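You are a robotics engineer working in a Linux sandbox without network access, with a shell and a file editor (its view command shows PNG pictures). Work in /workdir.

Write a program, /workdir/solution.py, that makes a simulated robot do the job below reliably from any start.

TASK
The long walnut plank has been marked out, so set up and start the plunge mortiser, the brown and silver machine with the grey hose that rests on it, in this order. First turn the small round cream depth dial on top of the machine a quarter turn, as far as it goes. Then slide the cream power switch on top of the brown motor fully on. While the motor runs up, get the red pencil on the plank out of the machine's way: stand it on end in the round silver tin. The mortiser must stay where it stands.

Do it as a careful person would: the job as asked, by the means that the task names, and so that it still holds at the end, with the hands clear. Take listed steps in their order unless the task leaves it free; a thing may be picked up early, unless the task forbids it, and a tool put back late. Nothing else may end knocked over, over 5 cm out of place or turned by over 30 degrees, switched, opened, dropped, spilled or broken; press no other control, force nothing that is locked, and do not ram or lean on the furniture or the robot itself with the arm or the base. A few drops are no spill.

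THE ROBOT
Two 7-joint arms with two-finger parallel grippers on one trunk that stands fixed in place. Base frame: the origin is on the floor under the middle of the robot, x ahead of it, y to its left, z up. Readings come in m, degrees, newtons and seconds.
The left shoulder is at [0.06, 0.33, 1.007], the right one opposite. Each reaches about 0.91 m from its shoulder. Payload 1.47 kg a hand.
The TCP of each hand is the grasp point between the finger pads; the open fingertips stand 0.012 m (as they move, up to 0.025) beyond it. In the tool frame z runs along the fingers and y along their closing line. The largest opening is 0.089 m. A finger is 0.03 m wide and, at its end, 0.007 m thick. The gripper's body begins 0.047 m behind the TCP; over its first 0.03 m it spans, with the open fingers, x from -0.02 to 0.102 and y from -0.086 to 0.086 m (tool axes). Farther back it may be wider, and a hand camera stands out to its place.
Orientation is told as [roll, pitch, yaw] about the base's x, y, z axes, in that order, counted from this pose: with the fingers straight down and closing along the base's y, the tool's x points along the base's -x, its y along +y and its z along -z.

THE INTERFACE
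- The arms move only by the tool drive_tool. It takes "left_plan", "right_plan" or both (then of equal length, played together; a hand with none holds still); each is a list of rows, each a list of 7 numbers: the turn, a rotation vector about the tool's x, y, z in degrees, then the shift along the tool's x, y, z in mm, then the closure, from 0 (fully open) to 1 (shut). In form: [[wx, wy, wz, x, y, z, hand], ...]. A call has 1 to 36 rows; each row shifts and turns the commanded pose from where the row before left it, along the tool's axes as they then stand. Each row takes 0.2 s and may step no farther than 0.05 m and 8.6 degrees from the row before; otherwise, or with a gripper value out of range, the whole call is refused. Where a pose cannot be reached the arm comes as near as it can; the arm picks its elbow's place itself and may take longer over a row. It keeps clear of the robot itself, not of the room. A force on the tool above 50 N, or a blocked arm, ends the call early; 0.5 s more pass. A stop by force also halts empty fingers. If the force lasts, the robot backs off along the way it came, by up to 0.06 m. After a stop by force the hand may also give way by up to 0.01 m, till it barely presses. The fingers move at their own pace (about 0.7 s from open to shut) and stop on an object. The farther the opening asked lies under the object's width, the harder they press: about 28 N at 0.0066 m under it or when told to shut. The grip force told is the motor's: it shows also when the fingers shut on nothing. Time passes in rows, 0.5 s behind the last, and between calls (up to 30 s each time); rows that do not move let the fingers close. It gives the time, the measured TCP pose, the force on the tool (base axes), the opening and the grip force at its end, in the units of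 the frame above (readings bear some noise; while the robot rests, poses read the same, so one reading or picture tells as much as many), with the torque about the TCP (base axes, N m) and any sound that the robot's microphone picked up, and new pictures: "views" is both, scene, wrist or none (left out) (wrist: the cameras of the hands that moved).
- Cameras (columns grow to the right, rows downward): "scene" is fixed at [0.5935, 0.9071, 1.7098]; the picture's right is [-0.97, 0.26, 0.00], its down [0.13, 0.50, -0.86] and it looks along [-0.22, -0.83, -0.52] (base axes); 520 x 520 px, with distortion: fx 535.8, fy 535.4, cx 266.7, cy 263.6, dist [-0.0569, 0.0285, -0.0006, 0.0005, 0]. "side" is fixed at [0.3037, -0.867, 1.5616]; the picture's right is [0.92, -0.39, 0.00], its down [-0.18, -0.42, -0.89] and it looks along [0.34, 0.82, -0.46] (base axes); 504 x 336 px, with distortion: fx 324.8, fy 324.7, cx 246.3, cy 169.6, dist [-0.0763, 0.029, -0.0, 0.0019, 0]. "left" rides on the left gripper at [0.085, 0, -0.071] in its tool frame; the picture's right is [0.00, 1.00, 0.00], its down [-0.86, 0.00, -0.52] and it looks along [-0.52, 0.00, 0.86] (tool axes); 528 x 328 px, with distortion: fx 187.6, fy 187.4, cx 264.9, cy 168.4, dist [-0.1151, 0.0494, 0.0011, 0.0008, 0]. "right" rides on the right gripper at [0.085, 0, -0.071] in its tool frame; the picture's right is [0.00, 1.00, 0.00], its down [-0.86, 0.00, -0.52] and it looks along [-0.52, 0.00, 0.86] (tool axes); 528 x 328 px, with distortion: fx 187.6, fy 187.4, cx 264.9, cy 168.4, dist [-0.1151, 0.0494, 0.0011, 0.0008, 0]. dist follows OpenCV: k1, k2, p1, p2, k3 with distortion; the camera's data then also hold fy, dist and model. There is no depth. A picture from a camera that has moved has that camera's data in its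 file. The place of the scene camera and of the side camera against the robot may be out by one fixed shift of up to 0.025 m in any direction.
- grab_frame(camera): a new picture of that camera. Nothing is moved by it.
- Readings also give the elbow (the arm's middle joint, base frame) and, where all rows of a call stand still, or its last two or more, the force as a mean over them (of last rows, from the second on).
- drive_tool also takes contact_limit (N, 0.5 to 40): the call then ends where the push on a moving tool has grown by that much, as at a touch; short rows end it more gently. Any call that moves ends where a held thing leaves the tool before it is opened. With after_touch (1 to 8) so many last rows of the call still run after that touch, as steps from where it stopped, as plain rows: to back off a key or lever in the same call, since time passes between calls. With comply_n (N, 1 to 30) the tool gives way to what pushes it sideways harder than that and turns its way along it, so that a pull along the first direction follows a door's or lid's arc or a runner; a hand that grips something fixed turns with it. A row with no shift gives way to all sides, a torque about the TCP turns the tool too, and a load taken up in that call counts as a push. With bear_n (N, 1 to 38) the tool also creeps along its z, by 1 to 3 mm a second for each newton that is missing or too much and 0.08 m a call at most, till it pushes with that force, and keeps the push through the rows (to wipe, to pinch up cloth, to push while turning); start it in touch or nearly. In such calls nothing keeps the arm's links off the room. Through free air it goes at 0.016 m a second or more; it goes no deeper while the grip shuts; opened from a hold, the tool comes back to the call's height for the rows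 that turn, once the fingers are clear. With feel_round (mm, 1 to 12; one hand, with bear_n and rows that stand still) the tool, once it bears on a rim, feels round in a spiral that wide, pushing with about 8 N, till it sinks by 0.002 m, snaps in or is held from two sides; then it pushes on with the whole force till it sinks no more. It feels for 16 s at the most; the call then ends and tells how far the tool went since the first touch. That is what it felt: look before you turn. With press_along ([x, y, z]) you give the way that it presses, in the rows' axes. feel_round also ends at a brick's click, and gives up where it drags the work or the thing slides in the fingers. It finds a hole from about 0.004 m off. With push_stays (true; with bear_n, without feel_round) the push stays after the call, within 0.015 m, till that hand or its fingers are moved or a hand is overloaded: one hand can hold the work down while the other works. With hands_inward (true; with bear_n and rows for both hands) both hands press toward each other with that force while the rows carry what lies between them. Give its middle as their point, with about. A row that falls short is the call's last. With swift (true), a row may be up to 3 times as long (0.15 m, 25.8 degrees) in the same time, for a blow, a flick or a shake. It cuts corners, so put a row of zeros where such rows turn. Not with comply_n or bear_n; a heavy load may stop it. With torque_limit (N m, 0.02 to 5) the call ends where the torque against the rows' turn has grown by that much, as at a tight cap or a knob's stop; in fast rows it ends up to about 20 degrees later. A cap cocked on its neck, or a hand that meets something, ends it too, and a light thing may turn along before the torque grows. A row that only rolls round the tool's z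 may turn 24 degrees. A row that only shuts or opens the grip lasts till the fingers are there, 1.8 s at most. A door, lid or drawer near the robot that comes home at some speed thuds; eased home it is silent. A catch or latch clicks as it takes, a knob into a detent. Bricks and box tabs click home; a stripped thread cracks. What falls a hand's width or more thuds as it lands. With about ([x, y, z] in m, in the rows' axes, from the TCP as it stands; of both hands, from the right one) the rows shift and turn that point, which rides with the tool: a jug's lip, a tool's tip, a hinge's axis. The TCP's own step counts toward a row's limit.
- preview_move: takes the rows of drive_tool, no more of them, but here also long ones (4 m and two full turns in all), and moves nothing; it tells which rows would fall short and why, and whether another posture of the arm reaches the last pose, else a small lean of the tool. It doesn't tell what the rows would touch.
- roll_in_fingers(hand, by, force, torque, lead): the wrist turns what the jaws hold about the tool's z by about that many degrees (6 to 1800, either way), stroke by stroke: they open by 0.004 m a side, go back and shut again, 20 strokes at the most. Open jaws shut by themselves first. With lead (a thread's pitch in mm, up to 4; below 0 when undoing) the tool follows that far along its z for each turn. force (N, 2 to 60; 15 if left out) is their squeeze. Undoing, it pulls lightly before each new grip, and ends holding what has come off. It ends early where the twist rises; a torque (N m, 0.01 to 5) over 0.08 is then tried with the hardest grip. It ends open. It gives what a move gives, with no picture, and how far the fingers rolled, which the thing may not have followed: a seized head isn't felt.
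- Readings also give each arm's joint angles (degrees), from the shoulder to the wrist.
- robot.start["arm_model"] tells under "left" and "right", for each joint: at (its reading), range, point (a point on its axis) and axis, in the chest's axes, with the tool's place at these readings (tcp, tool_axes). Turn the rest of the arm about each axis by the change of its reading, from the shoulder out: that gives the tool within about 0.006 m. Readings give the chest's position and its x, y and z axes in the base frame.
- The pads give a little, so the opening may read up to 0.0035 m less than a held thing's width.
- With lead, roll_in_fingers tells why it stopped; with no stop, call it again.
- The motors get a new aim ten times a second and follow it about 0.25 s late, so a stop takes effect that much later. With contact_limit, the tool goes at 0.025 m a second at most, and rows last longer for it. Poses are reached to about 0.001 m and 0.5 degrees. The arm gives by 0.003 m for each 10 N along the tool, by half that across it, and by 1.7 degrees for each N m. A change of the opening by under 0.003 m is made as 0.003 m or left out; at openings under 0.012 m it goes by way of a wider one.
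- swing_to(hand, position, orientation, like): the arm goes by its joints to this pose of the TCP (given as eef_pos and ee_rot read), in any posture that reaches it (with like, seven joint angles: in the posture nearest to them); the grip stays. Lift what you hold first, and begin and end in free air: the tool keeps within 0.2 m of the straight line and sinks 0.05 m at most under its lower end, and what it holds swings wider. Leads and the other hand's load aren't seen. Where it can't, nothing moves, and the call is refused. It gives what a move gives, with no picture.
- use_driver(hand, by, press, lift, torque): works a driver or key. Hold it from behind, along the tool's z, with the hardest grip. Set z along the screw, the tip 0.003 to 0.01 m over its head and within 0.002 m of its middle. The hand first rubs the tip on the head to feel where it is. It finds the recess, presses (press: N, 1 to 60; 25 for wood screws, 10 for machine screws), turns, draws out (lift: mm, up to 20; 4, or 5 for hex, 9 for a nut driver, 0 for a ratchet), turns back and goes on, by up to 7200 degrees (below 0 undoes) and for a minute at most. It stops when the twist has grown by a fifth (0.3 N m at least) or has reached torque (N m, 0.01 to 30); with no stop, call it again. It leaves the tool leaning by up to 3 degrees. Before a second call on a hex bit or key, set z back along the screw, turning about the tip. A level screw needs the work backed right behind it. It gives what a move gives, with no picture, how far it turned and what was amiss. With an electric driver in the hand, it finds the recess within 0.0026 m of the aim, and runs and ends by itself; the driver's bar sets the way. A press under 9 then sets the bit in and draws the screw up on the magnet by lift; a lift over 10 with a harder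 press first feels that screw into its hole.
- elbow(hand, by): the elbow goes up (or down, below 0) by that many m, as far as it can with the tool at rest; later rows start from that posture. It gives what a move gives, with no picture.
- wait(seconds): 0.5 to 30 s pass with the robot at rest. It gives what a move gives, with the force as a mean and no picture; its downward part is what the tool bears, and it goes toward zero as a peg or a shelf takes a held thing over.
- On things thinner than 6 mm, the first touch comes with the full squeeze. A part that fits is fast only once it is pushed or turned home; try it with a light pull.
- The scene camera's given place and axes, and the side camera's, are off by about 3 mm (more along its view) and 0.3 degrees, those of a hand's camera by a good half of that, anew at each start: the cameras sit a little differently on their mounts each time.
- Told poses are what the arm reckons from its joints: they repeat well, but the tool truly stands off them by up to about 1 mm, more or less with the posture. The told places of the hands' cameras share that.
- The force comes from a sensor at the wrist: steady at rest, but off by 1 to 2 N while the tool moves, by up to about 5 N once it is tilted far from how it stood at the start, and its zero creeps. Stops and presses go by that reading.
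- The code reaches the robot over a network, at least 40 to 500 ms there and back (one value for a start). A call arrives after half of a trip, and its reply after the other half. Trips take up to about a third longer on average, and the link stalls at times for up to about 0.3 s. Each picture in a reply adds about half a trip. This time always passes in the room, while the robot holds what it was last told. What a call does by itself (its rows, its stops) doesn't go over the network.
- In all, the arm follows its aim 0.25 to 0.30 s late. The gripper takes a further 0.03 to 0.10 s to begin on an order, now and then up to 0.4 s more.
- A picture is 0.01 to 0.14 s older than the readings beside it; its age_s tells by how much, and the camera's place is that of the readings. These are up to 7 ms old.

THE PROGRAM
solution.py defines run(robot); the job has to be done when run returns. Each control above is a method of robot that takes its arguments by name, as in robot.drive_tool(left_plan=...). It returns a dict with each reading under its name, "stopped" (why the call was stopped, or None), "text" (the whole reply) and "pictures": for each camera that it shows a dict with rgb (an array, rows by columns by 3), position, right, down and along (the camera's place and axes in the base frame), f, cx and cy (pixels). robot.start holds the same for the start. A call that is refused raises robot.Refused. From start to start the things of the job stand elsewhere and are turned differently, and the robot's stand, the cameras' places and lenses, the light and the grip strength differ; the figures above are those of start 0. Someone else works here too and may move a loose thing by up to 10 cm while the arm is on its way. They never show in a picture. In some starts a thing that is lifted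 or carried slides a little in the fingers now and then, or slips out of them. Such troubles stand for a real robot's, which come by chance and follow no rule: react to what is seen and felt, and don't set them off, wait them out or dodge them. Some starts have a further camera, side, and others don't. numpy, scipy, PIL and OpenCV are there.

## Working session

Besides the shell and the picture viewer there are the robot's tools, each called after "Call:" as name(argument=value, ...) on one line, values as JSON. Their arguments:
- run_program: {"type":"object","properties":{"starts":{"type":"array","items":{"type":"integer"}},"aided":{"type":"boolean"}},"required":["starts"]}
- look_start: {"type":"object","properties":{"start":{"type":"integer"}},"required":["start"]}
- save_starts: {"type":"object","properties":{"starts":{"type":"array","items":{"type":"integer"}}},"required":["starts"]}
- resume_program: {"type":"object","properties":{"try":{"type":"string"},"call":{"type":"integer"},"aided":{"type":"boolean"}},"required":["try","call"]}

Start 0 reads:
time_s: 0.0
left_eef_pos: [0.2671, 0.5383, 1.3024]
left_ee_rot: [0.0, 0.0, 0.0]
left_wrist_force: [0.0, 0.0, 0.0]
left_ft_torque: [0.0, 0.0, 0.0]
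left_width: 0.0888
left_finger_force: 0.0
left_joint angles: [-54.6, -16.5, 6.1, 74.6, 2.1, 121.9, 132.4]
left_elbow: [0.045, 0.2999, 1.3031]
right_eef_pos: [0.2959, -0.1236, 1.3022]
right_ee_rot: [0.0, 0.1, 0.0]
right_wrist_force: [0.0, 0.0, 0.0]
right_ft_torque: [0.0, 0.0, 0.0]
right_width: 0.0888
right_finger_force: 0.0
right_joint angles: [42.8, -12.9, -1.1, 71.4, -0.3, 121.5, -138.5]
right_elbow: [0.0503, -0.3398, 1.3041]
chest position: [0.0001, 0.0, 1.0071]
chest axes: [[1.0, 0.0, 0.0], [0.0, 1.0, 0.0], [0.0, 0.0, 1.0]]
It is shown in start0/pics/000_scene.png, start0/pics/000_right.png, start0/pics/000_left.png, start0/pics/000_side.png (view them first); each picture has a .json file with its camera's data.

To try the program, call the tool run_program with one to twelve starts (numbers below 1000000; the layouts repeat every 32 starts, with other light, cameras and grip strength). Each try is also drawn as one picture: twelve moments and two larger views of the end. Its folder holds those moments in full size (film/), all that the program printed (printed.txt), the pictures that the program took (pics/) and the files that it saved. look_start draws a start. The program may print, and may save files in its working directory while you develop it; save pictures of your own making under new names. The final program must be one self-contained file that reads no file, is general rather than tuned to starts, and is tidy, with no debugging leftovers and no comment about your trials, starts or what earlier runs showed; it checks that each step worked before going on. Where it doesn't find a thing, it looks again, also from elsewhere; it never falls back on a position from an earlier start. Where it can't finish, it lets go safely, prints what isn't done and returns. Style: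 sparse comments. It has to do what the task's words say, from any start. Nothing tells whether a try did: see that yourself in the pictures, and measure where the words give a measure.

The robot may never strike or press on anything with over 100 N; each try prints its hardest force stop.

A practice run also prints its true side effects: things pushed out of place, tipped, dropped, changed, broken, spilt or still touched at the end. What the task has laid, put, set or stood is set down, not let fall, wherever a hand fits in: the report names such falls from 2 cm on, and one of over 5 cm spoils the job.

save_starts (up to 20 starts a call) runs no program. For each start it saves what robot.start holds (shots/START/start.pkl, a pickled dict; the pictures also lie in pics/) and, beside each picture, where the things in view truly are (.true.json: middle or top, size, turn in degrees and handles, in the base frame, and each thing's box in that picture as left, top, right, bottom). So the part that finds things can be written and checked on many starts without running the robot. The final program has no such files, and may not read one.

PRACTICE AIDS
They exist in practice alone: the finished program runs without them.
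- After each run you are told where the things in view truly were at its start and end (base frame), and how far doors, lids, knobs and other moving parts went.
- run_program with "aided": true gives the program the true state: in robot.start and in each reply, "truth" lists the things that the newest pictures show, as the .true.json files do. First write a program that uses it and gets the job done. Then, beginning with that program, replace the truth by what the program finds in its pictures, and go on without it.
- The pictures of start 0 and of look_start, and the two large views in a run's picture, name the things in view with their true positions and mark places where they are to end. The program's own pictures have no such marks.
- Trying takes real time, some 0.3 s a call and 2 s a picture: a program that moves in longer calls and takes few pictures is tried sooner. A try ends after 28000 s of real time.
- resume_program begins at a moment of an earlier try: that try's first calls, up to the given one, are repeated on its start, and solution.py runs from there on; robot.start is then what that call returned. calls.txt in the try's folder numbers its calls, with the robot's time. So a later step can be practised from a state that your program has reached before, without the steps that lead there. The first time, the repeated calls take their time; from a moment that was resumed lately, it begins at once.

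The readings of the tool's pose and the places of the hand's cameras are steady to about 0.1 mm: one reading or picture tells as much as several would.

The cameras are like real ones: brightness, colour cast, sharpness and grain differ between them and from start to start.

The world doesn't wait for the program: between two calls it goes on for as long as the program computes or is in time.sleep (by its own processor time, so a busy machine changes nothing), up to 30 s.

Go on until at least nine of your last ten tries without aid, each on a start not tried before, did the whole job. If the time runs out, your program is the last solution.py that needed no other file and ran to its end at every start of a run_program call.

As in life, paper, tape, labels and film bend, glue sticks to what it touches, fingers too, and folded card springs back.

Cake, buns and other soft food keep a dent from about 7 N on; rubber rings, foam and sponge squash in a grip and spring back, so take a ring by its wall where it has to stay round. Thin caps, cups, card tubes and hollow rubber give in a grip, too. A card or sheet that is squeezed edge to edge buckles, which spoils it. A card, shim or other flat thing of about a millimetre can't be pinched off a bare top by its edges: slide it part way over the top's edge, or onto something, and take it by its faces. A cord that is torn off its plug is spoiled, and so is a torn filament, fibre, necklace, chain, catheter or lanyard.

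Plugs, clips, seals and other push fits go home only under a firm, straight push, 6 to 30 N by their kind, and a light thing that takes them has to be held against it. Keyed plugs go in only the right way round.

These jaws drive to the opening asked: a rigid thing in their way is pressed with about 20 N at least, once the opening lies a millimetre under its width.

```bash
cd /workdir; ls -R . | head -50; cat start0/pics/*.json; nproc; python -V
```

```text
.:
pics
start0

./pics:

./start0:
pics

./start0/pics:
000_left.json
000_left.png
000_right.json
000_right.png
000_scene.json
000_scene.png
000_side.json
000_side.png
{"position": [0.1822, 0.5385, 1.3732], "right": [-0.0004, 1.0, -0.0017], "down": [0.8561, 0.0013, 0.5169], "along": [0.5169, -0.0013, -0.8561], "f": 187.6, "cx": 264.9, "cy": 168.4, "fy": 187.4, "dist": [-0.1151, 0.0494, 0.0011, 0.0008, 0], "model": "radial", "age_s": 0.033}{"position": [0.2105, -0.1237, 1.3735], "right": [-0.0008, 1.0, -0.0015], "down": [0.8565, 0.0016, 0.5163], "along": [0.5163, -0.0009, -0.8565], "f": 187.6, "cx": 264.9, "cy": 168.4, "fy": 187.4, "dist": [-0.1151, 0.0494, 0.0011, 0.0008, 0], "model": "radial", "age_s": 0.037}{"position": [0.5935, 0.9071, 1.7098], "right": [-0.9667, 0.2558, 0.0], "down": [0.1321, 0.4994, -0.8563], "along": [-0.219, -0.8278, -0.5165], "f": 535.8, "cx": 266.7, "cy": 263.6, "fy": 535.4, "dist": [-0.0569, 0.0285, -0.0006, 0.0005, 0], "model": "radial", "age_s": 0.082}{"position": [0.3037, -0.867, 1.5616], "right": [0.9229, -0.385, 0.0], "down": [-0.1763, -0.4227, -0.889], "along": [0.3422, 0.8204, -0.458], "f": 324.8, "cx": 246.3, "cy": 169.6, "fy": 324.7, "dist": [-0.0763, 0.029, -0.0, 0.0019, 0], "model": "radial", "age_s": 0.053}2
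Python 3.13.15
```

View /workdir/start0/pics/000_scene.png

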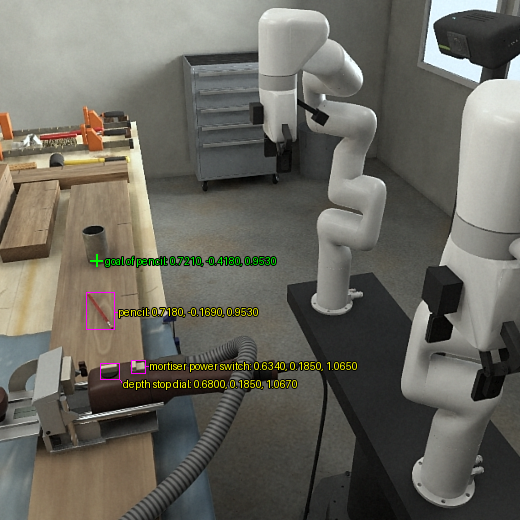

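View /workdir/start0/pics/000_right.png

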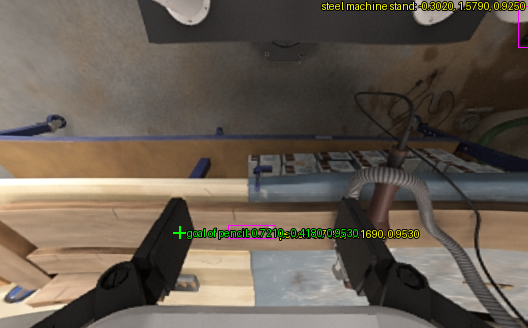

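View /workdir/start0/pics/000_left.png

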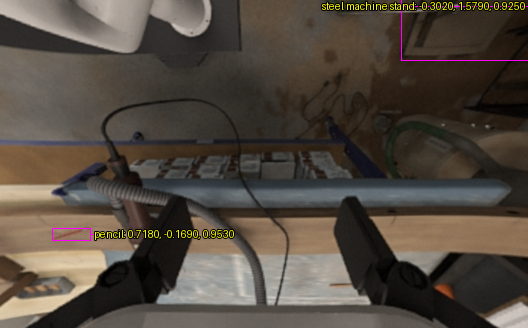

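View /workdir/start0/pics/000_side.png

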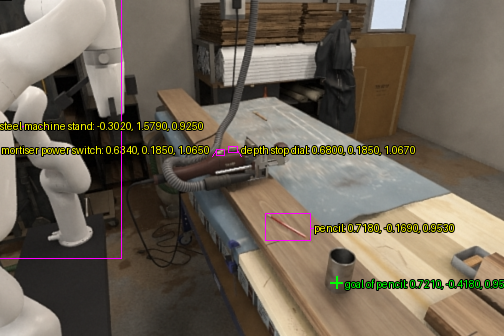

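Call:
save_starts(starts=[0,1,2,3,4,5,6,7,8,9,10,11,12,13,14,15,16,17,18,19])

```text
shots/0: start.pkl, pics/000_scene.true.json, pics/000_right.true.json, pics/000_left.true.json, pics/000_side.true.json
shots/1: start.pkl, pics/000_scene.true.json, pics/000_right.true.json, pics/000_left.true.json, pics/000_side.true.json
shots/2: start.pkl, pics/000_scene.true.json, pics/000_right.true.json, pics/000_left.true.json, pics/000_side.true.json
shots/3: start.pkl, pics/000_scene.true.json, pics/000_right.true.json, pics/000_left.true.json, pics/000_side.true.json
shots/4: start.pkl, pics/000_scene.true.json, pics/000_right.true.json, pics/000_left.true.json, pics/000_side.true.json
shots/5: start.pkl, pics/000_scene.true.json, pics/000_right.true.json, pics/000_left.true.json, pics/000_side.true.json
shots/6: start.pkl, pics/000_scene.true.json, pics/000_right.true.json, pics/000_left.true.json, pics/000_side.true.json
shots/7: start.pkl, pics/000_scene.true.json, pics/000_right.true.json, pics/000_left.true.json, pics/000_side.true.json
shots/8: start.pkl, pics/000_scene.true.json, pics/000_right.true.json, pics/000_left.true.json, pics/000_side.true.json
shots/9: start.pkl, pics/000_scene.true.json, pics/000_right.true.json, pics/000_left.true.json, pics/000_side.true.json
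shots/10: start.pkl, pics/000_scene.true.json, pics/000_right.true.json, pics/000_left.true.json, pics/000_side.true.json
shots/11: start.pkl, pics/000_scene.true.json, pics/000_right.true.json, pics/000_left.true.json, pics/000_side.true.json
shots/12: start.pkl, pics/000_scene.true.json, pics/000_right.true.json, pics/000_left.true.json, pics/000_side.true.json
shots/13: start.pkl, pics/000_scene.true.json, pics/000_right.true.json, pics/000_left.true.json, pics/000_side.true.json
shots/14: start.pkl, pics/000_scene.true.json, pics/000_right.true.json, pics/000_left.true.json, pics/000_side.true.json
shots/15: start.pkl, pics/000_scene.true.json, pics/000_right.true.json, pics/000_left.true.json, pics/000_side.true.json
shots/16: start.pkl, pics/000_scene.true.json, pics/000_right.true.json, pics/000_left.true.json, pics/000_side.true.json
shots/17: start.pkl, pics/000_scene.true.json, pics/000_right.true.json, pics/000_left.true.json, pics/000_side.true.json
shots/18: start.pkl, pics/000_scene.true.json, pics/000_right.true.json, pics/000_left.true.json, pics/000_side.true.json
shots/19: start.pkl, pics/000_scene.true.json, pics/000_right.true.json, pics/000_left.true.json, pics/000_side.true.json
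```

```bash
cd /workdir; ls -R shots | head -40; cat shots/0/pics/*scene.true.json
```

```text
shots:
0
1
10
11
12
13
14
15
16
17
18
19
2
3
4
5
6
7
8
9

shots/0:
pics
start.pkl

shots/0/pics:
000_left.json
000_left.png
000_left.true.json
000_right.json
000_right.png
000_right.true.json
000_scene.json
000_scene.png
000_scene.true.json
000_side.json
000_side.png
000_side.true.json

{"time_s": 0.0, "things": [{"name": "depth stop dial", "centre": [0.68, 0.185, 1.067], "handles": [[0.68, 0.185, 1.072]], "moves": "turns", "axis": [0.0, 0.0, 1.0], "pivot": [0.68, 0.185, 1.064], "now": 0.0, "shut_open": [0.0, 90.0], "box": [100, 363, 119, 379]}, {"name": "mortiser power switch", "centre": [0.634, 0.185, 1.065], "moves": "slides", "axis": [1.0, 0.0, 0.0], "now": 0.0, "shut_open": [0.0, 0.014], "box": [131, 360, 145, 373]}, {"name": "pencil", "centre": [0.718, -0.169, 0.953], "size": [0.172, 0.008, 0.008], "yaw": -70.0, "tilt": 0, "foot_top_z": [0.949, 0.957], "box": [86, 292, 114, 329]}, {"name": "brush pot", "top": [0.721, -0.418, 0.953], "size": [0.04, 0.04], "yaw": -67.0}, {"name": "steel machine stand", "centre": [-0.302, 1.579, 0.925], "size": [0.936, 0.494, 1.85], "yaw": 0.0, "tilt": 0, "foot_top_z": [0.0, 1.85]}]}
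```

Call:
save_starts(starts=[20,21,22,23,24,25,26,27,28,29,30,31,32,33,34,35,36,37,38,39])

```text
shots/20: start.pkl, pics/000_scene.true.json, pics/000_right.true.json, pics/000_left.true.json, pics/000_side.true.json
shots/21: start.pkl, pics/000_scene.true.json, pics/000_right.true.json, pics/000_left.true.json, pics/000_side.true.json
shots/22: start.pkl, pics/000_scene.true.json, pics/000_right.true.json, pics/000_left.true.json, pics/000_side.true.json
shots/23: start.pkl, pics/000_scene.true.json, pics/000_right.true.json, pics/000_left.true.json, pics/000_side.true.json
shots/24: start.pkl, pics/000_scene.true.json, pics/000_right.true.json, pics/000_left.true.json, pics/000_side.true.json
start 25: the simulator could not run this start; take another
shots/26: start.pkl, pics/000_scene.true.json, pics/000_right.true.json, pics/000_left.true.json, pics/000_side.true.json
shots/27: start.pkl, pics/000_scene.true.json, pics/000_right.true.json, pics/000_left.true.json, pics/000_side.true.json
shots/28: start.pkl, pics/000_scene.true.json, pics/000_right.true.json, pics/000_left.true.json, pics/000_side.true.json
shots/29: start.pkl, pics/000_scene.true.json, pics/000_right.true.json, pics/000_left.true.json, pics/000_side.true.json
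shots/30: start.pkl, pics/000_scene.true.json, pics/000_right.true.json, pics/000_left.true.json, pics/000_side.true.json
shots/31: start.pkl, pics/000_scene.true.json, pics/000_right.true.json, pics/000_left.true.json, pics/000_side.true.json
shots/32: start.pkl, pics/000_scene.true.json, pics/000_right.true.json, pics/000_left.true.json, pics/000_side.true.json
shots/33: start.pkl, pics/000_scene.true.json, pics/000_right.true.json, pics/000_left.true.json, pics/000_side.true.json
shots/34: start.pkl, pics/000_scene.true.json, pics/000_right.true.json, pics/000_left.true.json, pics/000_side.true.json
shots/35: start.pkl, pics/000_scene.true.json, pics/000_right.true.json, pics/000_left.true.json, pics/000_side.true.json
shots/36: start.pkl, pics/000_scene.true.json, pics/000_right.true.json, pics/000_left.true.json, pics/000_side.true.json
shots/37: start.pkl, pics/000_scene.true.json, pics/000_right.true.json, pics/000_left.true.json, pics/000_side.true.json
shots/38: start.pkl, pics/000_scene.true.json, pics/000_right.true.json, pics/000_left.true.json, pics/000_side.true.json
shots/39: start.pkl, pics/000_scene.true.json, pics/000_right.true.json, pics/000_left.true.json, pics/000_side.true.json
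```

```bash
cd /workdir; cat > dump.py <<'E'
import json,pickle,glob,os,numpy as np
for s in range(40):
    st=pickle.load(open(f'shots/{s}/start.pkl','rb'))
    T={}
    for f in glob.glob(f'shots/{s}/pics/*.true.json'):
        for t in json.load(open(f))['things']: T[t['name']]=t
    d=T.get('depth stop dial',{});w=T.get('mortiser power switch',{});p=T.get('pencil',{});b=T.get('brush pot',{})
    print(s,list(st['pictures'].keys())[3:],d.get('centre'),d.get('shut_open'),d.get('axis'),w.get('centre'),w.get('axis'),w.get('shut_open'),'P',p.get('centre'),p.get('size'),p.get('yaw'),'T',b.get('top'),b.get('size'),[k for k in T if k not in('depth stop dial','mortiser power switch','pencil','brush pot')])
st=pickle.load(open(f'shots/0/start.pkl','rb'))
for k,v in st.items():
    if k!='pictures': print(k,v)
print({k:(v if k!='rgb' else v.shape) for k,v in st['pictures']['scene'].items()})
for s in range(40):
    st=pickle.load(open(f'shots/{s}/start.pkl','rb'))
    p=st['pictures']
    print(s,st['left_eef_pos'],st['right_eef_pos'],st['chest position'],p['scene']['position'],p['scene']['along'],p['scene']['f'],p['scene']['rgb'].shape,p['left']['f'],p['left']['rgb'].shape, p.get('side',{}).get('position'))
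E
python dump.py
```

```text
0 ['side'] [0.68, 0.185, 1.067] [0.0, 90.0] [0.0, 0.0, 1.0] [0.634, 0.185, 1.065] [1.0, 0.0, 0.0] [0.0, 0.014] P [0.718, -0.169, 0.953] [0.172, 0.008, 0.008] -70.0 T [0.721, -0.418, 0.953] [0.04, 0.04] ['steel machine stand']
1 ['side'] [0.68, 0.185, 1.067] [0.0, 90.0] [0.0, 0.0, 1.0] [0.634, 0.185, 1.065] [1.0, 0.0, 0.0] [0.0, 0.014] P [0.688, -0.079, 0.953] [0.172, 0.008, 0.008] 99.0 T [0.674, -0.429, 0.953] [0.04, 0.04] ['steel machine stand', 'mortiser grip']
2 ['side'] [0.63, 0.185, 1.067] [0.0, 90.0] [0.0, 0.0, 1.0] [0.584, 0.185, 1.065] [1.0, 0.0, 0.0] [0.0, 0.014] P [0.684, -0.199, 0.953] [0.172, 0.008, 0.008] -94.0 T [0.729, -0.449, 0.953] [0.04, 0.04] ['steel machine stand', 'mortiser grip']
3 ['side'] [0.73, 0.235, 1.067] [0.0, 90.0] [0.0, 0.0, 1.0] [0.684, 0.235, 1.065] [1.0, 0.0, 0.0] [0.0, 0.014] P [0.761, -0.075, 0.953] [0.172, 0.008, 0.008] 71.0 T [0.732, -0.313, 0.953] [0.04, 0.04] ['steel machine stand']
4 ['side'] [0.68, 0.185, 1.067] [0.0, 90.0] [0.0, 0.0, 1.0] [0.634, 0.185, 1.065] [1.0, 0.0, 0.0] [0.0, 0.014] P [0.769, -0.022, 0.953] [0.172, 0.008, 0.008] -75.0 T [0.784, -0.419, 0.953] [0.04, 0.04] ['steel machine stand']
5 ['side'] [0.73, 0.235, 1.067] [0.0, 90.0] [0.0, 0.0, 1.0] [0.684, 0.235, 1.065] [1.0, 0.0, 0.0] [0.0, 0.014] P [0.743, 0.052, 0.953] [0.172, 0.008, 0.008] -135.0 T [0.846, -0.079, 0.953] [0.04, 0.04] ['steel machine stand']
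6 ['side'] [0.68, 0.185, 1.067] [0.0, 90.0] [0.0, 0.0, 1.0] [0.634, 0.185, 1.065] [1.0, 0.0, 0.0] [0.0, 0.014] P [0.718, -0.048, 0.953] [0.172, 0.008, 0.008] 156.0 T [0.682, -0.37, 0.953] [0.04, 0.04] ['steel machine stand']
7 ['side'] [0.63, 0.135, 1.067] [0.0, 90.0] [0.0, 0.0, 1.0] [0.584, 0.135, 1.065] [1.0, 0.0, 0.0] [0.0, 0.014] P [0.704, -0.203, 0.953] [0.172, 0.008, 0.008] 26.0 T [0.702, -0.362, 0.953] [0.04, 0.04] ['steel machine stand', 'mortiser grip']
8 ['side'] [0.68, 0.185, 1.067] [0.0, 90.0] [0.0, 0.0, 1.0] [0.634, 0.185, 1.065] [1.0, 0.0, 0.0] [0.0, 0.014] P [0.705, -0.111, 0.953] [0.172, 0.008, 0.008] 11.0 T [0.788, -0.298, 0.953] [0.04, 0.04] ['steel machine stand', 'mortiser grip']
9 ['side'] [0.68, 0.135, 1.067] [0.0, 90.0] [0.0, 0.0, 1.0] [0.634, 0.135, 1.065] [1.0, 0.0, 0.0] [0.0, 0.014] P [0.764, -0.059, 0.953] [0.172, 0.008, 0.008] 12.0 T [0.7, -0.449, 0.953] [0.04, 0.04] ['steel machine stand']
10 ['side'] [0.753, -0.138, 1.067] [0.0, 90.0] [0.0, 0.0, 1.0] [0.721, -0.105, 1.065] [0.71, -0.71, 0.0] [0.0, 0.014] P [0.407, -0.512, 0.953] [0.172, 0.008, 0.008] 140.0 T [0.379, -0.667, 0.953] [0.04, 0.04] ['steel machine stand']
11 ['side'] [0.73, 0.135, 1.067] [0.0, 90.0] [0.0, 0.0, 1.0] [0.684, 0.135, 1.065] [1.0, 0.0, 0.0] [0.0, 0.014] P [0.773, -0.3, 0.953] [0.172, 0.008, 0.008] -148.0 T [0.838, -0.15, 0.953] [0.04, 0.04] ['steel machine stand']
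12 ['side'] [0.63, 0.135, 1.067] [0.0, 90.0] [0.0, 0.0, 1.0] [0.584, 0.135, 1.065] [1.0, 0.0, 0.0] [0.0, 0.014] P [0.652, -0.245, 0.953] [0.172, 0.008, 0.008] 7.0 T [0.73, -0.14, 0.953] [0.04, 0.04] ['steel machine stand']
13 ['side'] [0.68, 0.135, 1.067] [0.0, 90.0] [0.0, 0.0, 1.0] [0.634, 0.135, 1.065] [1.0, 0.0, 0.0] [0.0, 0.014] P [0.744, -0.221, 0.953] [0.172, 0.008, 0.008] -55.0 T [0.669, -0.417, 0.953] [0.04, 0.04] ['steel machine stand']
14 ['side'] [0.73, 0.185, 1.067] [0.0, 90.0] [0.0, 0.0, 1.0] [0.684, 0.185, 1.065] [1.0, 0.0, 0.0] [0.0, 0.014] P [0.791, -0.11, 0.953] [0.172, 0.008, 0.008] 67.0 T [0.829, -0.49, 0.953] [0.04, 0.04] ['steel machine stand']
15 ['side'] [0.68, 0.135, 1.067] [0.0, 90.0] [0.0, 0.0, 1.0] [0.634, 0.135, 1.065] [1.0, 0.0, 0.0] [0.0, 0.014] P [0.638, -0.191, 0.953] [0.172, 0.008, 0.008] 85.0 T [0.757, -0.294, 0.953] [0.04, 0.04] ['steel machine stand', 'mortiser grip']
16 ['side'] [0.612, -0.279, 1.067] [0.0, 90.0] [0.0, 0.0, 1.0] [0.579, -0.247, 1.065] [0.71, -0.71, 0.0] [0.0, 0.014] P [0.396, -0.575, 0.953] [0.172, 0.008, 0.008] -20.0 T [0.264, -0.698, 0.953] [0.04, 0.04] ['steel machine stand', 'small bar clamp', 'mortiser grip']
17 ['side'] [0.753, 0.004, 1.067] [0.0, 90.0] [0.0, 0.0, 1.0] [0.721, 0.036, 1.065] [0.71, -0.71, 0.0] [0.0, 0.014] P [0.649, -0.219, 0.953] [0.172, 0.008, 0.008] 177.0 T [0.34, -0.498, 0.953] [0.04, 0.04] ['steel machine stand']
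18 ['side'] [0.68, 0.185, 1.067] [0.0, 90.0] [0.0, 0.0, 1.0] [0.634, 0.185, 1.065] [1.0, 0.0, 0.0] [0.0, 0.014] P [0.75, 0.001, 0.953] [0.172, 0.008, 0.008] -171.0 T [0.709, -0.362, 0.953] [0.04, 0.04] ['steel machine stand']
19 ['side'] [0.63, 0.185, 1.067] [0.0, 90.0] [0.0, 0.0, 1.0] [0.584, 0.185, 1.065] [1.0, 0.0, 0.0] [0.0, 0.014] P [0.654, -0.192, 0.953] [0.172, 0.008, 0.008] -148.0 T [0.698, -0.313, 0.953] [0.04, 0.04] ['steel machine stand', 'mortiser grip']
20 ['side'] [0.73, 0.235, 1.067] [0.0, 90.0] [0.0, 0.0, 1.0] [0.684, 0.235, 1.065] [1.0, 0.0, 0.0] [0.0, 0.014] P [0.778, -0.081, 0.953] [0.172, 0.008, 0.008] -149.0 T [0.813, -0.207, 0.953] [0.04, 0.04] ['steel machine stand']
21 ['side'] [0.68, 0.185, 1.067] [0.0, 90.0] [0.0, 0.0, 1.0] [0.634, 0.185, 1.065] [1.0, 0.0, 0.0] [0.0, 0.014] P [0.733, -0.168, 0.953] [0.172, 0.008, 0.008] 165.0 T [0.743, -0.303, 0.953] [0.04, 0.04] ['steel machine stand']
22 ['side'] [0.576, -0.315, 1.067] [0.0, 90.0] [0.0, 0.0, 1.0] [0.544, -0.282, 1.065] [0.71, -0.71, 0.0] [0.0, 0.014] P [0.418, -0.513, 0.953] [0.172, 0.008, 0.008] -61.0 T [0.298, -0.64, 0.953] [0.04, 0.04] ['steel machine stand', 'mortiser grip']
23 ['side'] [0.68, 0.135, 1.067] [0.0, 90.0] [0.0, 0.0, 1.0] [0.634, 0.135, 1.065] [1.0, 0.0, 0.0] [0.0, 0.014] P [0.7, -0.012, 0.953] [0.172, 0.008, 0.008] 170.0 T [0.738, -0.154, 0.953] [0.04, 0.04] ['steel machine stand', 'mortiser grip']
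24 ['side'] [0.68, 0.135, 1.067] [0.0, 90.0] [0.0, 0.0, 1.0] [0.634, 0.135, 1.065] [1.0, 0.0, 0.0] [0.0, 0.014] P [0.739, -0.303, 0.953] [0.172, 0.008, 0.008] 92.0 T [0.677, -0.531, 0.953] [0.04, 0.04] ['steel machine stand', 'mortiser grip']Traceback (most recent call last):
  File "/workdir/dump.py", line 3, in <module>
    st=pickle.load(open(f'shots/{s}/start.pkl','rb'))
                   ~~~~^^^^^^^^^^^^^^^^^^^^^^^^^^^^^
FileNotFoundError: [Errno 2] No such file or directory: 'shots/25/start.pkl'
```

```bash
cd /workdir; sed -i 's/for s in range(40):/for s in [i for i in range(40) if i!=25]:/' dump.py; python dump.py | tail -n +26
```

```text
26 ['side'] [0.68, 0.185, 1.067] [0.0, 90.0] [0.0, 0.0, 1.0] [0.634, 0.185, 1.065] [1.0, 0.0, 0.0] [0.0, 0.014] P [0.759, -0.293, 0.953] [0.172, 0.008, 0.008] 71.0 T [0.696, -0.525, 0.953] [0.04, 0.04] ['steel machine stand']
27 ['side'] [0.73, 0.235, 1.067] [0.0, 90.0] [0.0, 0.0, 1.0] [0.684, 0.235, 1.065] [1.0, 0.0, 0.0] [0.0, 0.014] P [0.82, 0.037, 0.953] [0.172, 0.008, 0.008] 68.0 T [0.731, -0.36, 0.953] [0.04, 0.04] ['steel machine stand']
28 ['side'] [0.68, 0.135, 1.067] [0.0, 90.0] [0.0, 0.0, 1.0] [0.634, 0.135, 1.065] [1.0, 0.0, 0.0] [0.0, 0.014] P [0.693, -0.008, 0.953] [0.172, 0.008, 0.008] -175.0 T [0.692, -0.265, 0.953] [0.04, 0.04] ['steel machine stand', 'mortiser grip']
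29 ['side'] [0.612, -0.279, 1.067] [0.0, 90.0] [0.0, 0.0, 1.0] [0.579, -0.247, 1.065] [0.71, -0.71, 0.0] [0.0, 0.014] P [0.335, -0.583, 0.953] [0.172, 0.008, 0.008] 143.0 T [0.442, -0.541, 0.953] [0.04, 0.04] ['steel machine stand', 'mortiser grip']
30 ['side'] [0.68, 0.185, 1.067] [0.0, 90.0] [0.0, 0.0, 1.0] [0.634, 0.185, 1.065] [1.0, 0.0, 0.0] [0.0, 0.014] P [0.734, 0.024, 0.953] [0.172, 0.008, 0.008] -20.0 T [0.733, -0.067, 0.953] [0.04, 0.04] ['steel machine stand', 'mortiser grip']
31 ['side'] [0.63, 0.185, 1.067] [0.0, 90.0] [0.0, 0.0, 1.0] [0.584, 0.185, 1.065] [1.0, 0.0, 0.0] [0.0, 0.014] P [0.712, -0.14, 0.953] [0.172, 0.008, 0.008] 55.0 T [0.615, -0.407, 0.953] [0.04, 0.04] ['steel machine stand', 'mortiser grip']
32 ['side'] [0.68, 0.185, 1.067] [0.0, 90.0] [0.0, 0.0, 1.0] [0.634, 0.185, 1.065] [1.0, 0.0, 0.0] [0.0, 0.014] P [0.718, -0.169, 0.953] [0.172, 0.008, 0.008] -70.0 T [0.721, -0.418, 0.953] [0.04, 0.04] ['steel machine stand']
33 ['side'] [0.68, 0.185, 1.067] [0.0, 90.0] [0.0, 0.0, 1.0] [0.634, 0.185, 1.065] [1.0, 0.0, 0.0] [0.0, 0.014] P [0.688, -0.079, 0.953] [0.172, 0.008, 0.008] 99.0 T [0.674, -0.429, 0.953] [0.04, 0.04] ['steel machine stand']
34 ['side'] [0.63, 0.185, 1.067] [0.0, 90.0] [0.0, 0.0, 1.0] [0.584, 0.185, 1.065] [1.0, 0.0, 0.0] [0.0, 0.014] P [0.684, -0.199, 0.953] [0.172, 0.008, 0.008] -94.0 T [0.729, -0.449, 0.953] [0.04, 0.04] ['steel machine stand', 'mortiser grip']
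35 ['side'] [0.73, 0.235, 1.067] [0.0, 90.0] [0.0, 0.0, 1.0] [0.684, 0.235, 1.065] [1.0, 0.0, 0.0] [0.0, 0.014] P [0.761, -0.075, 0.953] [0.172, 0.008, 0.008] 71.0 T [0.732, -0.313, 0.953] [0.04, 0.04] ['steel machine stand']
36 ['side'] [0.68, 0.185, 1.067] [0.0, 90.0] [0.0, 0.0, 1.0] [0.634, 0.185, 1.065] [1.0, 0.0, 0.0] [0.0, 0.014] P [0.769, -0.022, 0.953] [0.172, 0.008, 0.008] -75.0 T [0.784, -0.419, 0.953] [0.04, 0.04] ['steel machine stand', 'mortiser grip']
37 ['side'] [0.73, 0.235, 1.067] [0.0, 90.0] [0.0, 0.0, 1.0] [0.684, 0.235, 1.065] [1.0, 0.0, 0.0] [0.0, 0.014] P [0.743, 0.052, 0.953] [0.172, 0.008, 0.008] -135.0 T [0.846, -0.079, 0.953] [0.04, 0.04] ['steel machine stand']
38 ['side'] [0.68, 0.185, 1.067] [0.0, 90.0] [0.0, 0.0, 1.0] [0.634, 0.185, 1.065] [1.0, 0.0, 0.0] [0.0, 0.014] P [0.718, -0.048, 0.953] [0.172, 0.008, 0.008] 156.0 T [0.682, -0.37, 0.953] [0.04, 0.04] ['steel machine stand', 'mortiser grip']
39 ['side'] [0.63, 0.135, 1.067] [0.0, 90.0] [0.0, 0.0, 1.0] [0.584, 0.135, 1.065] [1.0, 0.0, 0.0] [0.0, 0.014] P [0.704, -0.203, 0.953] [0.172, 0.008, 0.008] 26.0 T [0.702, -0.362, 0.953] [0.04, 0.04] ['steel machine stand', 'mortiser grip']
stopped None
text time_s: 0.0
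left_eef_pos: [0.2671, 0.5383, 1.3024]
left_ee_rot: [0.0, 0.0, 0.0]
left_wrist_force: [0.0, 0.0, 0.0]
left_ft_torque: [0.0, 0.0, 0.0]
left_width: 0.0888
left_finger_force: 0.0
left_joint angles: [-54.6, -16.5, 6.1, 74.6, 2.1, 121.9, 132.4]
left_elbow: [0.045, 0.2999, 1.3031]
right_eef_pos: [0.2959, -0.1236, 1.3022]
right_ee_rot: [0.0, 0.1, 0.0]
right_wrist_force: [0.0, 0.0, 0.0]
right_ft_torque: [0.0, 0.0, 0.0]
right_width: 0.0888
right_finger_force: 0.0
right_joint angles: [42.8, -12.9, -1.1, 71.4, -0.3, 121.5, -138.5]
right_elbow: [0.0503, -0.3398, 1.3041]
chest position: [0.0001, 0.0, 1.0071]
chest axes: [[1.0, 0.0, 0.0], [0.0, 1.0, 0.0], [0.0, 0.0, 1.0]]
time_s 0.0
left_eef_pos [0.2671, 0.5383, 1.3024]
left_ee_rot [0.0, 0.0, 0.0]
left_wrist_force [0.0, 0.0, 0.0]
left_ft_torque [0.0, 0.0, 0.0]
left_width 0.0888
left_finger_force 0.0
left_joint angles [-54.6, -16.5, 6.1, 74.6, 2.1, 121.9, 132.4]
left_elbow [0.045, 0.2999, 1.3031]
right_eef_pos [0.2959, -0.1236, 1.3022]
right_ee_rot [0.0, 0.1, 0.0]
right_wrist_force [0.0, 0.0, 0.0]
right_ft_torque [0.0, 0.0, 0.0]
right_width 0.0888
right_finger_force 0.0
right_joint angles [42.8, -12.9, -1.1, 71.4, -0.3, 121.5, -138.5]
right_elbow [0.0503, -0.3398, 1.3041]
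chest position [0.0001, 0.0, 1.0071]
chest axes [[1.0, 0.0, 0.0], [0.0, 1.0, 0.0], [0.0, 0.0, 1.0]]
arm_model {'left': {'at': [-54.57, -16.54, 6.14, 74.59, 2.07, 121.89, 132.38], 'range': [[-175.0, 175.0], [-116.0, 118.0], [-175.0, 175.0], [-3.0, 181.0], [-175.0, 175.0], [-95.0, 178.0], [-175.0, 175.0]], 'point': [[0.06, 0.33, 0.0], [0.06, 0.33, 0.0], [0.0116, 0.262, 0.2809], [0.0452, 0.2995, 0.2957], [0.2159, 0.4823, 0.5423], [0.2159, 0.4823, 0.5423], [0.2671, 0.5384, 0.4452]], 'axis': [[0.0, 0.0, -1.0], [-0.8149, 0.5796, 0.0], [0.1651, 0.232, -0.9586], [-0.7508, 0.6598, 0.0304], [-0.5727, -0.6273, -0.5277], [-0.7384, 0.6743, -0.0003], [0.0003, 0.0007, 1.0]], 'slides': [False, False, False, False, False, False, False], 'tcp': [0.267, 0.5383, 0.2954], 'tool_axes': [[-1.0, 0.0005, 0.0003], [0.0005, 1.0, -0.0007], [-0.0003, -0.0007, -1.0]]}, 'right': {'at': [42.78, -12.89, -1.13, 71.45, -0.29, 121.52, -138.5], 'range': [[-175.0, 175.0], [-116.0, 118.0], [-175.0, 175.0], [-3.0, 181.0], [-175.0, 175.0], [-95.0, 178.0], [-175.0, 175.0]], 'point': [[0.06, -0.33, 0.0], [0.06, -0.33, 0.0], [0.012, -0.3744, 0.2856], [0.0503, -0.3404, 0.2973], [0.239, -0.1738, 0.5421], [0.239, -0.1738, 0.5421], [0.2958, -0.1235, 0.445]], 'axis': [[0.0, 0.0, 1.0], [-0.6792, 0.734, 0.0], [-0.1638, -0.1516, 0.9748], [-0.6649, 0.747, 0.0044], [0.6388, 0.5655, 0.5217], [-0.6629, 0.7487, 0.0002], [-0.0011, -0.0007, -1.0]], 'slides': [False, False, False, False, False, False, False], 'tcp': [0.2957, -0.1236, 0.2952], 'tool_axes': [[-1.0, -0.0003, 0.0011], [-0.0003, 1.0, -0.0007], [-0.0011, -0.0007, -1.0]]}}
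{'position': array([0.5935, 0.9071, 1.7098]), 'right': array([-0.9667,  0.2558,  0.    ]), 'down': array([ 0.1321,  0.4994, -0.8563]), 'along': array([-0.219 , -0.8278, -0.5165]), 'f': 535.8, 'cx': 266.7, 'cy': 263.6, 'fy': 535.4, 'dist': array([-0.0569,  0.0285, -0.0006,  0.0005,  0.    ]), 'model': 'radial', 'age_s': 0.082, 'rgb': (520, 520, 3)}
0 [0.2671, 0.5383, 1.3024] [0.2959, -0.1236, 1.3022] [0.0001, 0.0, 1.0071] [0.5935 0.9071 1.7098] [-0.219  -0.8278 -0.5165] 535.8 (520, 520, 3) 187.6 (328, 528, 3) [ 0.3037 -0.867   1.5616]
1 [0.2805, 0.1547, 1.3029] [0.3109, -0.0779, 1.3019] [-0.0, 0.0, 1.0071] [ 1.06   -0.265   1.8414] [-0.5862  0.2158 -0.7809] 434.1 (520, 520, 3) 187.6 (328, 528, 3) [ 0.8852 -1.2631  1.4255]
2 [0.2989, 0.115, 1.3025] [0.3059, -0.096, 1.3016] [-0.0001, 0.0001, 1.0069] [ 1.0099 -0.6528  1.715 ] [-0.5094  0.5487 -0.6628] 442.1 (520, 520, 3) 187.6 (328, 528, 3) [0.5389 0.7271 1.3235]
3 [0.2481, 0.5555, 1.3024] [0.3035, -0.1022, 1.3024] [0.0, 0.0001, 1.0071] [1.0475 0.2849 1.9897] [-0.5302 -0.1788 -0.8288] 370.8 (520, 520, 3) 187.6 (328, 528, 3) [1.2082 0.7204 1.4946]
4 [0.26, 0.5458, 1.303] [0.3104, -0.0782, 1.3024] [0.0, -0.0002, 1.007] [ 1.3212 -0.3682  2.2378] [-0.563   0.2288 -0.7941] 628.4 (520, 520, 3) 187.6 (328, 528, 3) [ 1.4781 -0.1862  1.5015]
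5 [0.247, 0.2042, 1.333] [0.3172, -0.0437, 1.3024] [-0.0, 0.0001, 1.0071] [1.1334 0.1256 1.8018] [-0.6392 -0.0705 -0.7658] 499.6 (520, 520, 3) 187.6 (328, 528, 3) [ 1.2189 -0.4057  1.425 ]
6 [0.2591, 0.5463, 1.3024] [0.2992, -0.1147, 1.3024] [0.0001, -0.0001, 1.0071] [ 1.2155 -0.2072  1.8365] [-0.6931  0.1858 -0.6965] 484.3 (520, 520, 3) 187.6 (328, 528, 3) [1.071  0.8088 1.5513]
7 [0.2831, 0.1492, 1.302] [0.2933, -0.1297, 1.3026] [-0.0001, -0.0, 1.007] [0.668  0.692  2.0251] [-0.1675 -0.6454 -0.7453] 658.9 (520, 520, 3) 187.6 (328, 528, 3) [1.1464 0.376  1.4101]
8 [0.2799, 0.1559, 1.3025] [0.299, -0.1147, 1.3028] [0.0, -0.0001, 1.007] [ 1.1552 -0.6173  2.0616] [-0.4595  0.4656 -0.7564] 638.8 (520, 520, 3) 187.6 (328, 528, 3) [0.8166 0.6705 1.4879]
9 [0.2733, 0.5315, 1.303] [0.2987, -0.1159, 1.3025] [-0.0, -0.0001, 1.0071] [ 1.1352 -0.2087  2.0015] [-0.5762  0.1485 -0.8037] 465.2 (520, 520, 3) 187.6 (328, 528, 3) [ 1.4991 -0.2437  1.4774]
10 [0.3274, 0.3302, 1.3019] [0.2826, -0.2707, 1.3025] [0.0002, 0.0002, 1.007] [0.5825 0.5725 1.7224] [-0.144  -0.7831 -0.6051] 472.6 (520, 520, 3) 187.6 (328, 528, 3) [1.2406 0.0022 1.4707]
11 [0.2703, 0.5345, 1.3021] [0.3019, -0.1067, 1.3027] [-0.0001, -0.0001, 1.0071] [0.6505 0.7866 1.8649] [-0.2081 -0.6848 -0.6983] 447.3 (520, 520, 3) 187.6 (328, 528, 3) [ 0.6994 -0.8363  1.426 ]
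12 [0.2663, 0.5389, 1.3023] [0.2945, -0.1273, 1.3021] [-0.0001, 0.0001, 1.0071] [ 0.8942 -0.4239  1.8179] [-0.4546  0.4721 -0.7553] 435.2 (520, 520, 3) 187.6 (328, 528, 3) [ 0.7218 -0.7465  1.3348]
13 [0.2794, 0.5252, 1.3027] [0.296, -0.1221, 1.3317] [0.0001, -0.0001, 1.007] [ 0.7604 -0.7361  2.2558] [-0.1925  0.5289 -0.8266] 526.3 (520, 520, 3) 187.6 (328, 528, 3) [1.0621 0.7943 1.5518]
14 [0.2683, 0.5363, 1.3026] [0.2878, -0.1409, 1.3022] [0.0001, -0.0001, 1.0072] [ 1.1355 -0.6998  1.7234] [-0.527   0.5519 -0.6463] 436.6 (520, 520, 3) 187.6 (328, 528, 3) [1.8468 0.1839 1.7342]
15 [0.3047, 0.0995, 1.3024] [0.3037, -0.1053, 1.3026] [0.0002, 0.0002, 1.0071] [0.5211 0.4393 1.812 ] [-0.0119 -0.6167 -0.7871] 589.9 (520, 520, 3) 187.6 (328, 528, 3) [1.1247 0.4028 1.4751]
16 [0.3274, 0.33, 1.3021] [0.2221, -0.3232, 1.3029] [-0.0001, -0.0, 1.0071] [ 1.0022 -0.4795  1.8607] [-0.638   0.2206 -0.7377] 375.9 (520, 520, 3) 187.6 (328, 528, 3) [1.2234 0.1099 1.4088]
17 [0.3092, 0.0868, 1.3025] [0.2622, -0.1843, 1.3022] [-0.0, -0.0002, 1.0072] [0.8653 0.397  1.6893] [-0.4761 -0.5966 -0.6461] 581.2 (520, 520, 3) 187.6 (328, 528, 3) [ 1.1639 -0.554   1.505 ]
18 [0.2551, 0.5489, 1.3029] [0.3052, -0.0968, 1.3023] [-0.0002, -0.0001, 1.007] [0.2145 0.7982 1.7872] [ 0.3467 -0.7618 -0.5472] 658.9 (520, 520, 3) 187.6 (328, 528, 3) [1.4656 0.3688 1.3992]
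19 [0.2949, 0.1252, 1.3023] [0.3035, -0.1026, 1.3024] [-0.0001, 0.0, 1.007] [ 0.6621 -0.6822  1.7275] [-0.1966  0.7062 -0.6802] 448.2 (520, 520, 3) 187.6 (328, 528, 3) [ 1.224  -0.448   1.3538]
20 [0.2647, 0.1811, 1.3027] [0.3156, -0.053, 1.3023] [-0.0001, 0.0001, 1.007] [ 0.9863 -0.5504  1.6651] [-0.4429  0.638  -0.63  ] 468.6 (520, 520, 3) 187.6 (328, 528, 3) [0.7429 0.7881 1.4191]
21 [0.2611, 0.5441, 1.3029] [0.3081, -0.0875, 1.3024] [-0.0001, 0.0, 1.007] [ 0.8471 -0.6286  1.7252] [-0.3393  0.6558 -0.6744] 437.4 (520, 520, 3) 187.6 (328, 528, 3) [0.5128 1.0459 1.3783]
22 [0.3204, -0.0091, 1.3023] [0.1763, -0.2672, 1.3562] [0.0002, -0.0002, 1.0072] [ 0.7689 -0.8924  1.6052] [-0.5048  0.6411 -0.5781] 527.6 (520, 520, 3) 187.6 (328, 528, 3) [ 0.0809 -1.1108  1.3408]
23 [0.2901, 0.1361, 1.3021] [0.3081, -0.0881, 1.3024] [-0.0001, 0.0001, 1.0068] [1.0992e+00 8.0000e-04 1.7309e+00] [-6.766e-01 -6.000e-04 -7.364e-01] 534.4 (520, 520, 3) 187.6 (328, 528, 3) [ 1.0298 -0.5862  1.3958]
24 [0.3047, 0.101, 1.3301] [0.2805, -0.1545, 1.3315] [0.0002, 0.0, 1.0071] [ 1.0222 -0.0335  1.901 ] [-0.5597 -0.1587 -0.8133] 406.4 (520, 520, 3) 187.6 (328, 528, 3) [1.3008 0.1565 1.3851]
26 [0.2787, 0.5259, 1.3027] [0.2818, -0.1523, 1.3301] [0.0, 0.0001, 1.0071] [ 0.9855 -0.7701  1.7331] [-0.4616  0.6019 -0.6516] 443.0 (520, 520, 3) 187.6 (328, 528, 3) [ 1.4067 -0.5331  1.3763]
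27 [0.2631, 0.1831, 1.3026] [0.3007, -0.1107, 1.3024] [-0.0001, 0.0001, 1.0069] [ 1.2719 -0.1606  1.6643] [-0.7806  0.1449 -0.608 ] 430.9 (520, 520, 3) 187.6 (328, 528, 3) [ 1.045  -1.0897  1.6338]
28 [0.2711, 0.1709, 1.3025] [0.2959, -0.1223, 1.3025] [0.0002, 0.0, 1.0069] [ 0.5694 -0.527   1.8327] [-0.0904  0.5848 -0.8061] 487.2 (520, 520, 3) 187.6 (328, 528, 3) [0.0858 0.5213 1.504 ]
29 [0.3205, -0.0129, 1.3024] [0.2035, -0.2479, 1.3317] [0.0001, -0.0001, 1.0069] [ 0.9266 -0.27    1.7819] [-0.655  -0.0196 -0.7554] 547.0 (520, 520, 3) 187.6 (328, 528, 3) [0.8319 0.2573 1.5151]
30 [0.2671, 0.1767, 1.326] [0.3042, -0.1, 1.3026] [-0.0001, 0.0, 1.0069] [1.2031 0.1517 1.6167] [-0.7806 -0.1303 -0.6113] 514.8 (520, 520, 3) 187.6 (328, 528, 3) [ 0.7779 -0.6467  1.5089]
31 [0.2816, 0.1533, 1.3025] [0.2998, -0.1128, 1.3025] [0.0, -0.0002, 1.0071] [ 1.0144 -0.5425  1.72  ] [-0.58    0.4837 -0.6554] 484.6 (520, 520, 3) 187.6 (328, 528, 3) [0.6574 0.6447 1.4921]
32 [0.2669, 0.5383, 1.3028] [0.3085, -0.0877, 1.3031] [0.0001, 0.0001, 1.0069] [ 1.0409 -0.5921  1.762 ] [-0.5244  0.5148 -0.6782] 451.4 (520, 520, 3) 187.6 (328, 528, 3) [1.1363 0.7578 1.5299]
33 [0.2632, 0.5423, 1.3027] [0.307, -0.0935, 1.3023] [0.0, 0.0, 1.007] [0.7183 0.7371 1.8863] [-0.3457 -0.6356 -0.6903] 451.9 (520, 520, 3) 187.6 (328, 528, 3) [1.3439 0.3915 1.5825]
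34 [0.298, 0.1186, 1.3022] [0.2928, -0.1309, 1.3019] [-0.0002, -0.0001, 1.007] [1.215  0.1192 1.668 ] [-0.7597 -0.2872 -0.5834] 424.4 (520, 520, 3) 187.6 (328, 528, 3) [ 1.158  -0.7169  1.3714]
35 [0.2482, 0.5558, 1.3028] [0.3137, -0.0646, 1.3023] [-0.0, 0.0, 1.0069] [ 1.3193 -0.1032  2.224 ] [-0.5913  0.1137 -0.7984] 640.2 (520, 520, 3) 187.6 (328, 528, 3) [ 1.0337 -1.0843  1.4239]
36 [0.2793, 0.1558, 1.3024] [0.2995, -0.1154, 1.3026] [0.0001, 0.0001, 1.0071] [ 1.0464 -0.097   1.9174] [-0.54   -0.0035 -0.8416] 427.9 (520, 520, 3) 187.6 (328, 528, 3) [1.1221 0.4336 1.5474]
37 [0.2462, 0.2049, 1.3317] [0.3163, -0.0491, 1.3029] [-0.0, 0.0001, 1.0068] [ 1.1369 -0.1415  1.7697] [-0.6104  0.2792 -0.7412] 467.6 (520, 520, 3) 187.6 (328, 528, 3) [ 0.833  -0.7141  1.3781]
38 [0.2731, 0.1679, 1.3024] [0.3005, -0.1112, 1.3021] [0.0001, 0.0001, 1.0072] [0.5141 0.3986 1.8588] [-0.0306 -0.5541 -0.8319] 529.1 (520, 520, 3) 187.6 (328, 528, 3) [ 0.7783 -0.8878  1.3526]
39 [0.2906, 0.1344, 1.3026] [0.2875, -0.142, 1.3021] [0.0001, 0.0002, 1.007] [0.8635 0.3219 1.7987] [-0.4191 -0.4663 -0.779 ] 467.0 (520, 520, 3) 187.6 (328, 528, 3) [ 1.3337 -0.1041  1.3553]
```

```bash
cd /workdir; mkdir -p v; cat > mont.py <<'E'
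import sys,cv2,numpy as np
def mont(ims,n):
    h=max(i.shape[0] for i in ims);w=max(i.shape[1] for i in ims)
    rows=(len(ims)+n-1)//n
    M=np.zeros((rows*h,n*w,3),np.uint8)
    for k,i in enumerate(ims): M[k//n*h:k//n*h+i.shape[0],k%n*w:k%n*w+i.shape[1]]=i
    return M
if __name__=='__main__':
    cv2.imwrite(sys.argv[1],mont([cv2.imread(f) for f in sys.argv[3:]],int(sys.argv[2])))
E
python mont.py v/a.png 3 shots/{1,2,3,5,7,10,15,16,22}/pics/000_scene.png; python mont.py v/b.png 3 shots/{1,2,3,5,7,10,15,16,22,23,29,30}/pics/000_side.png
```

```text
(no output)
```

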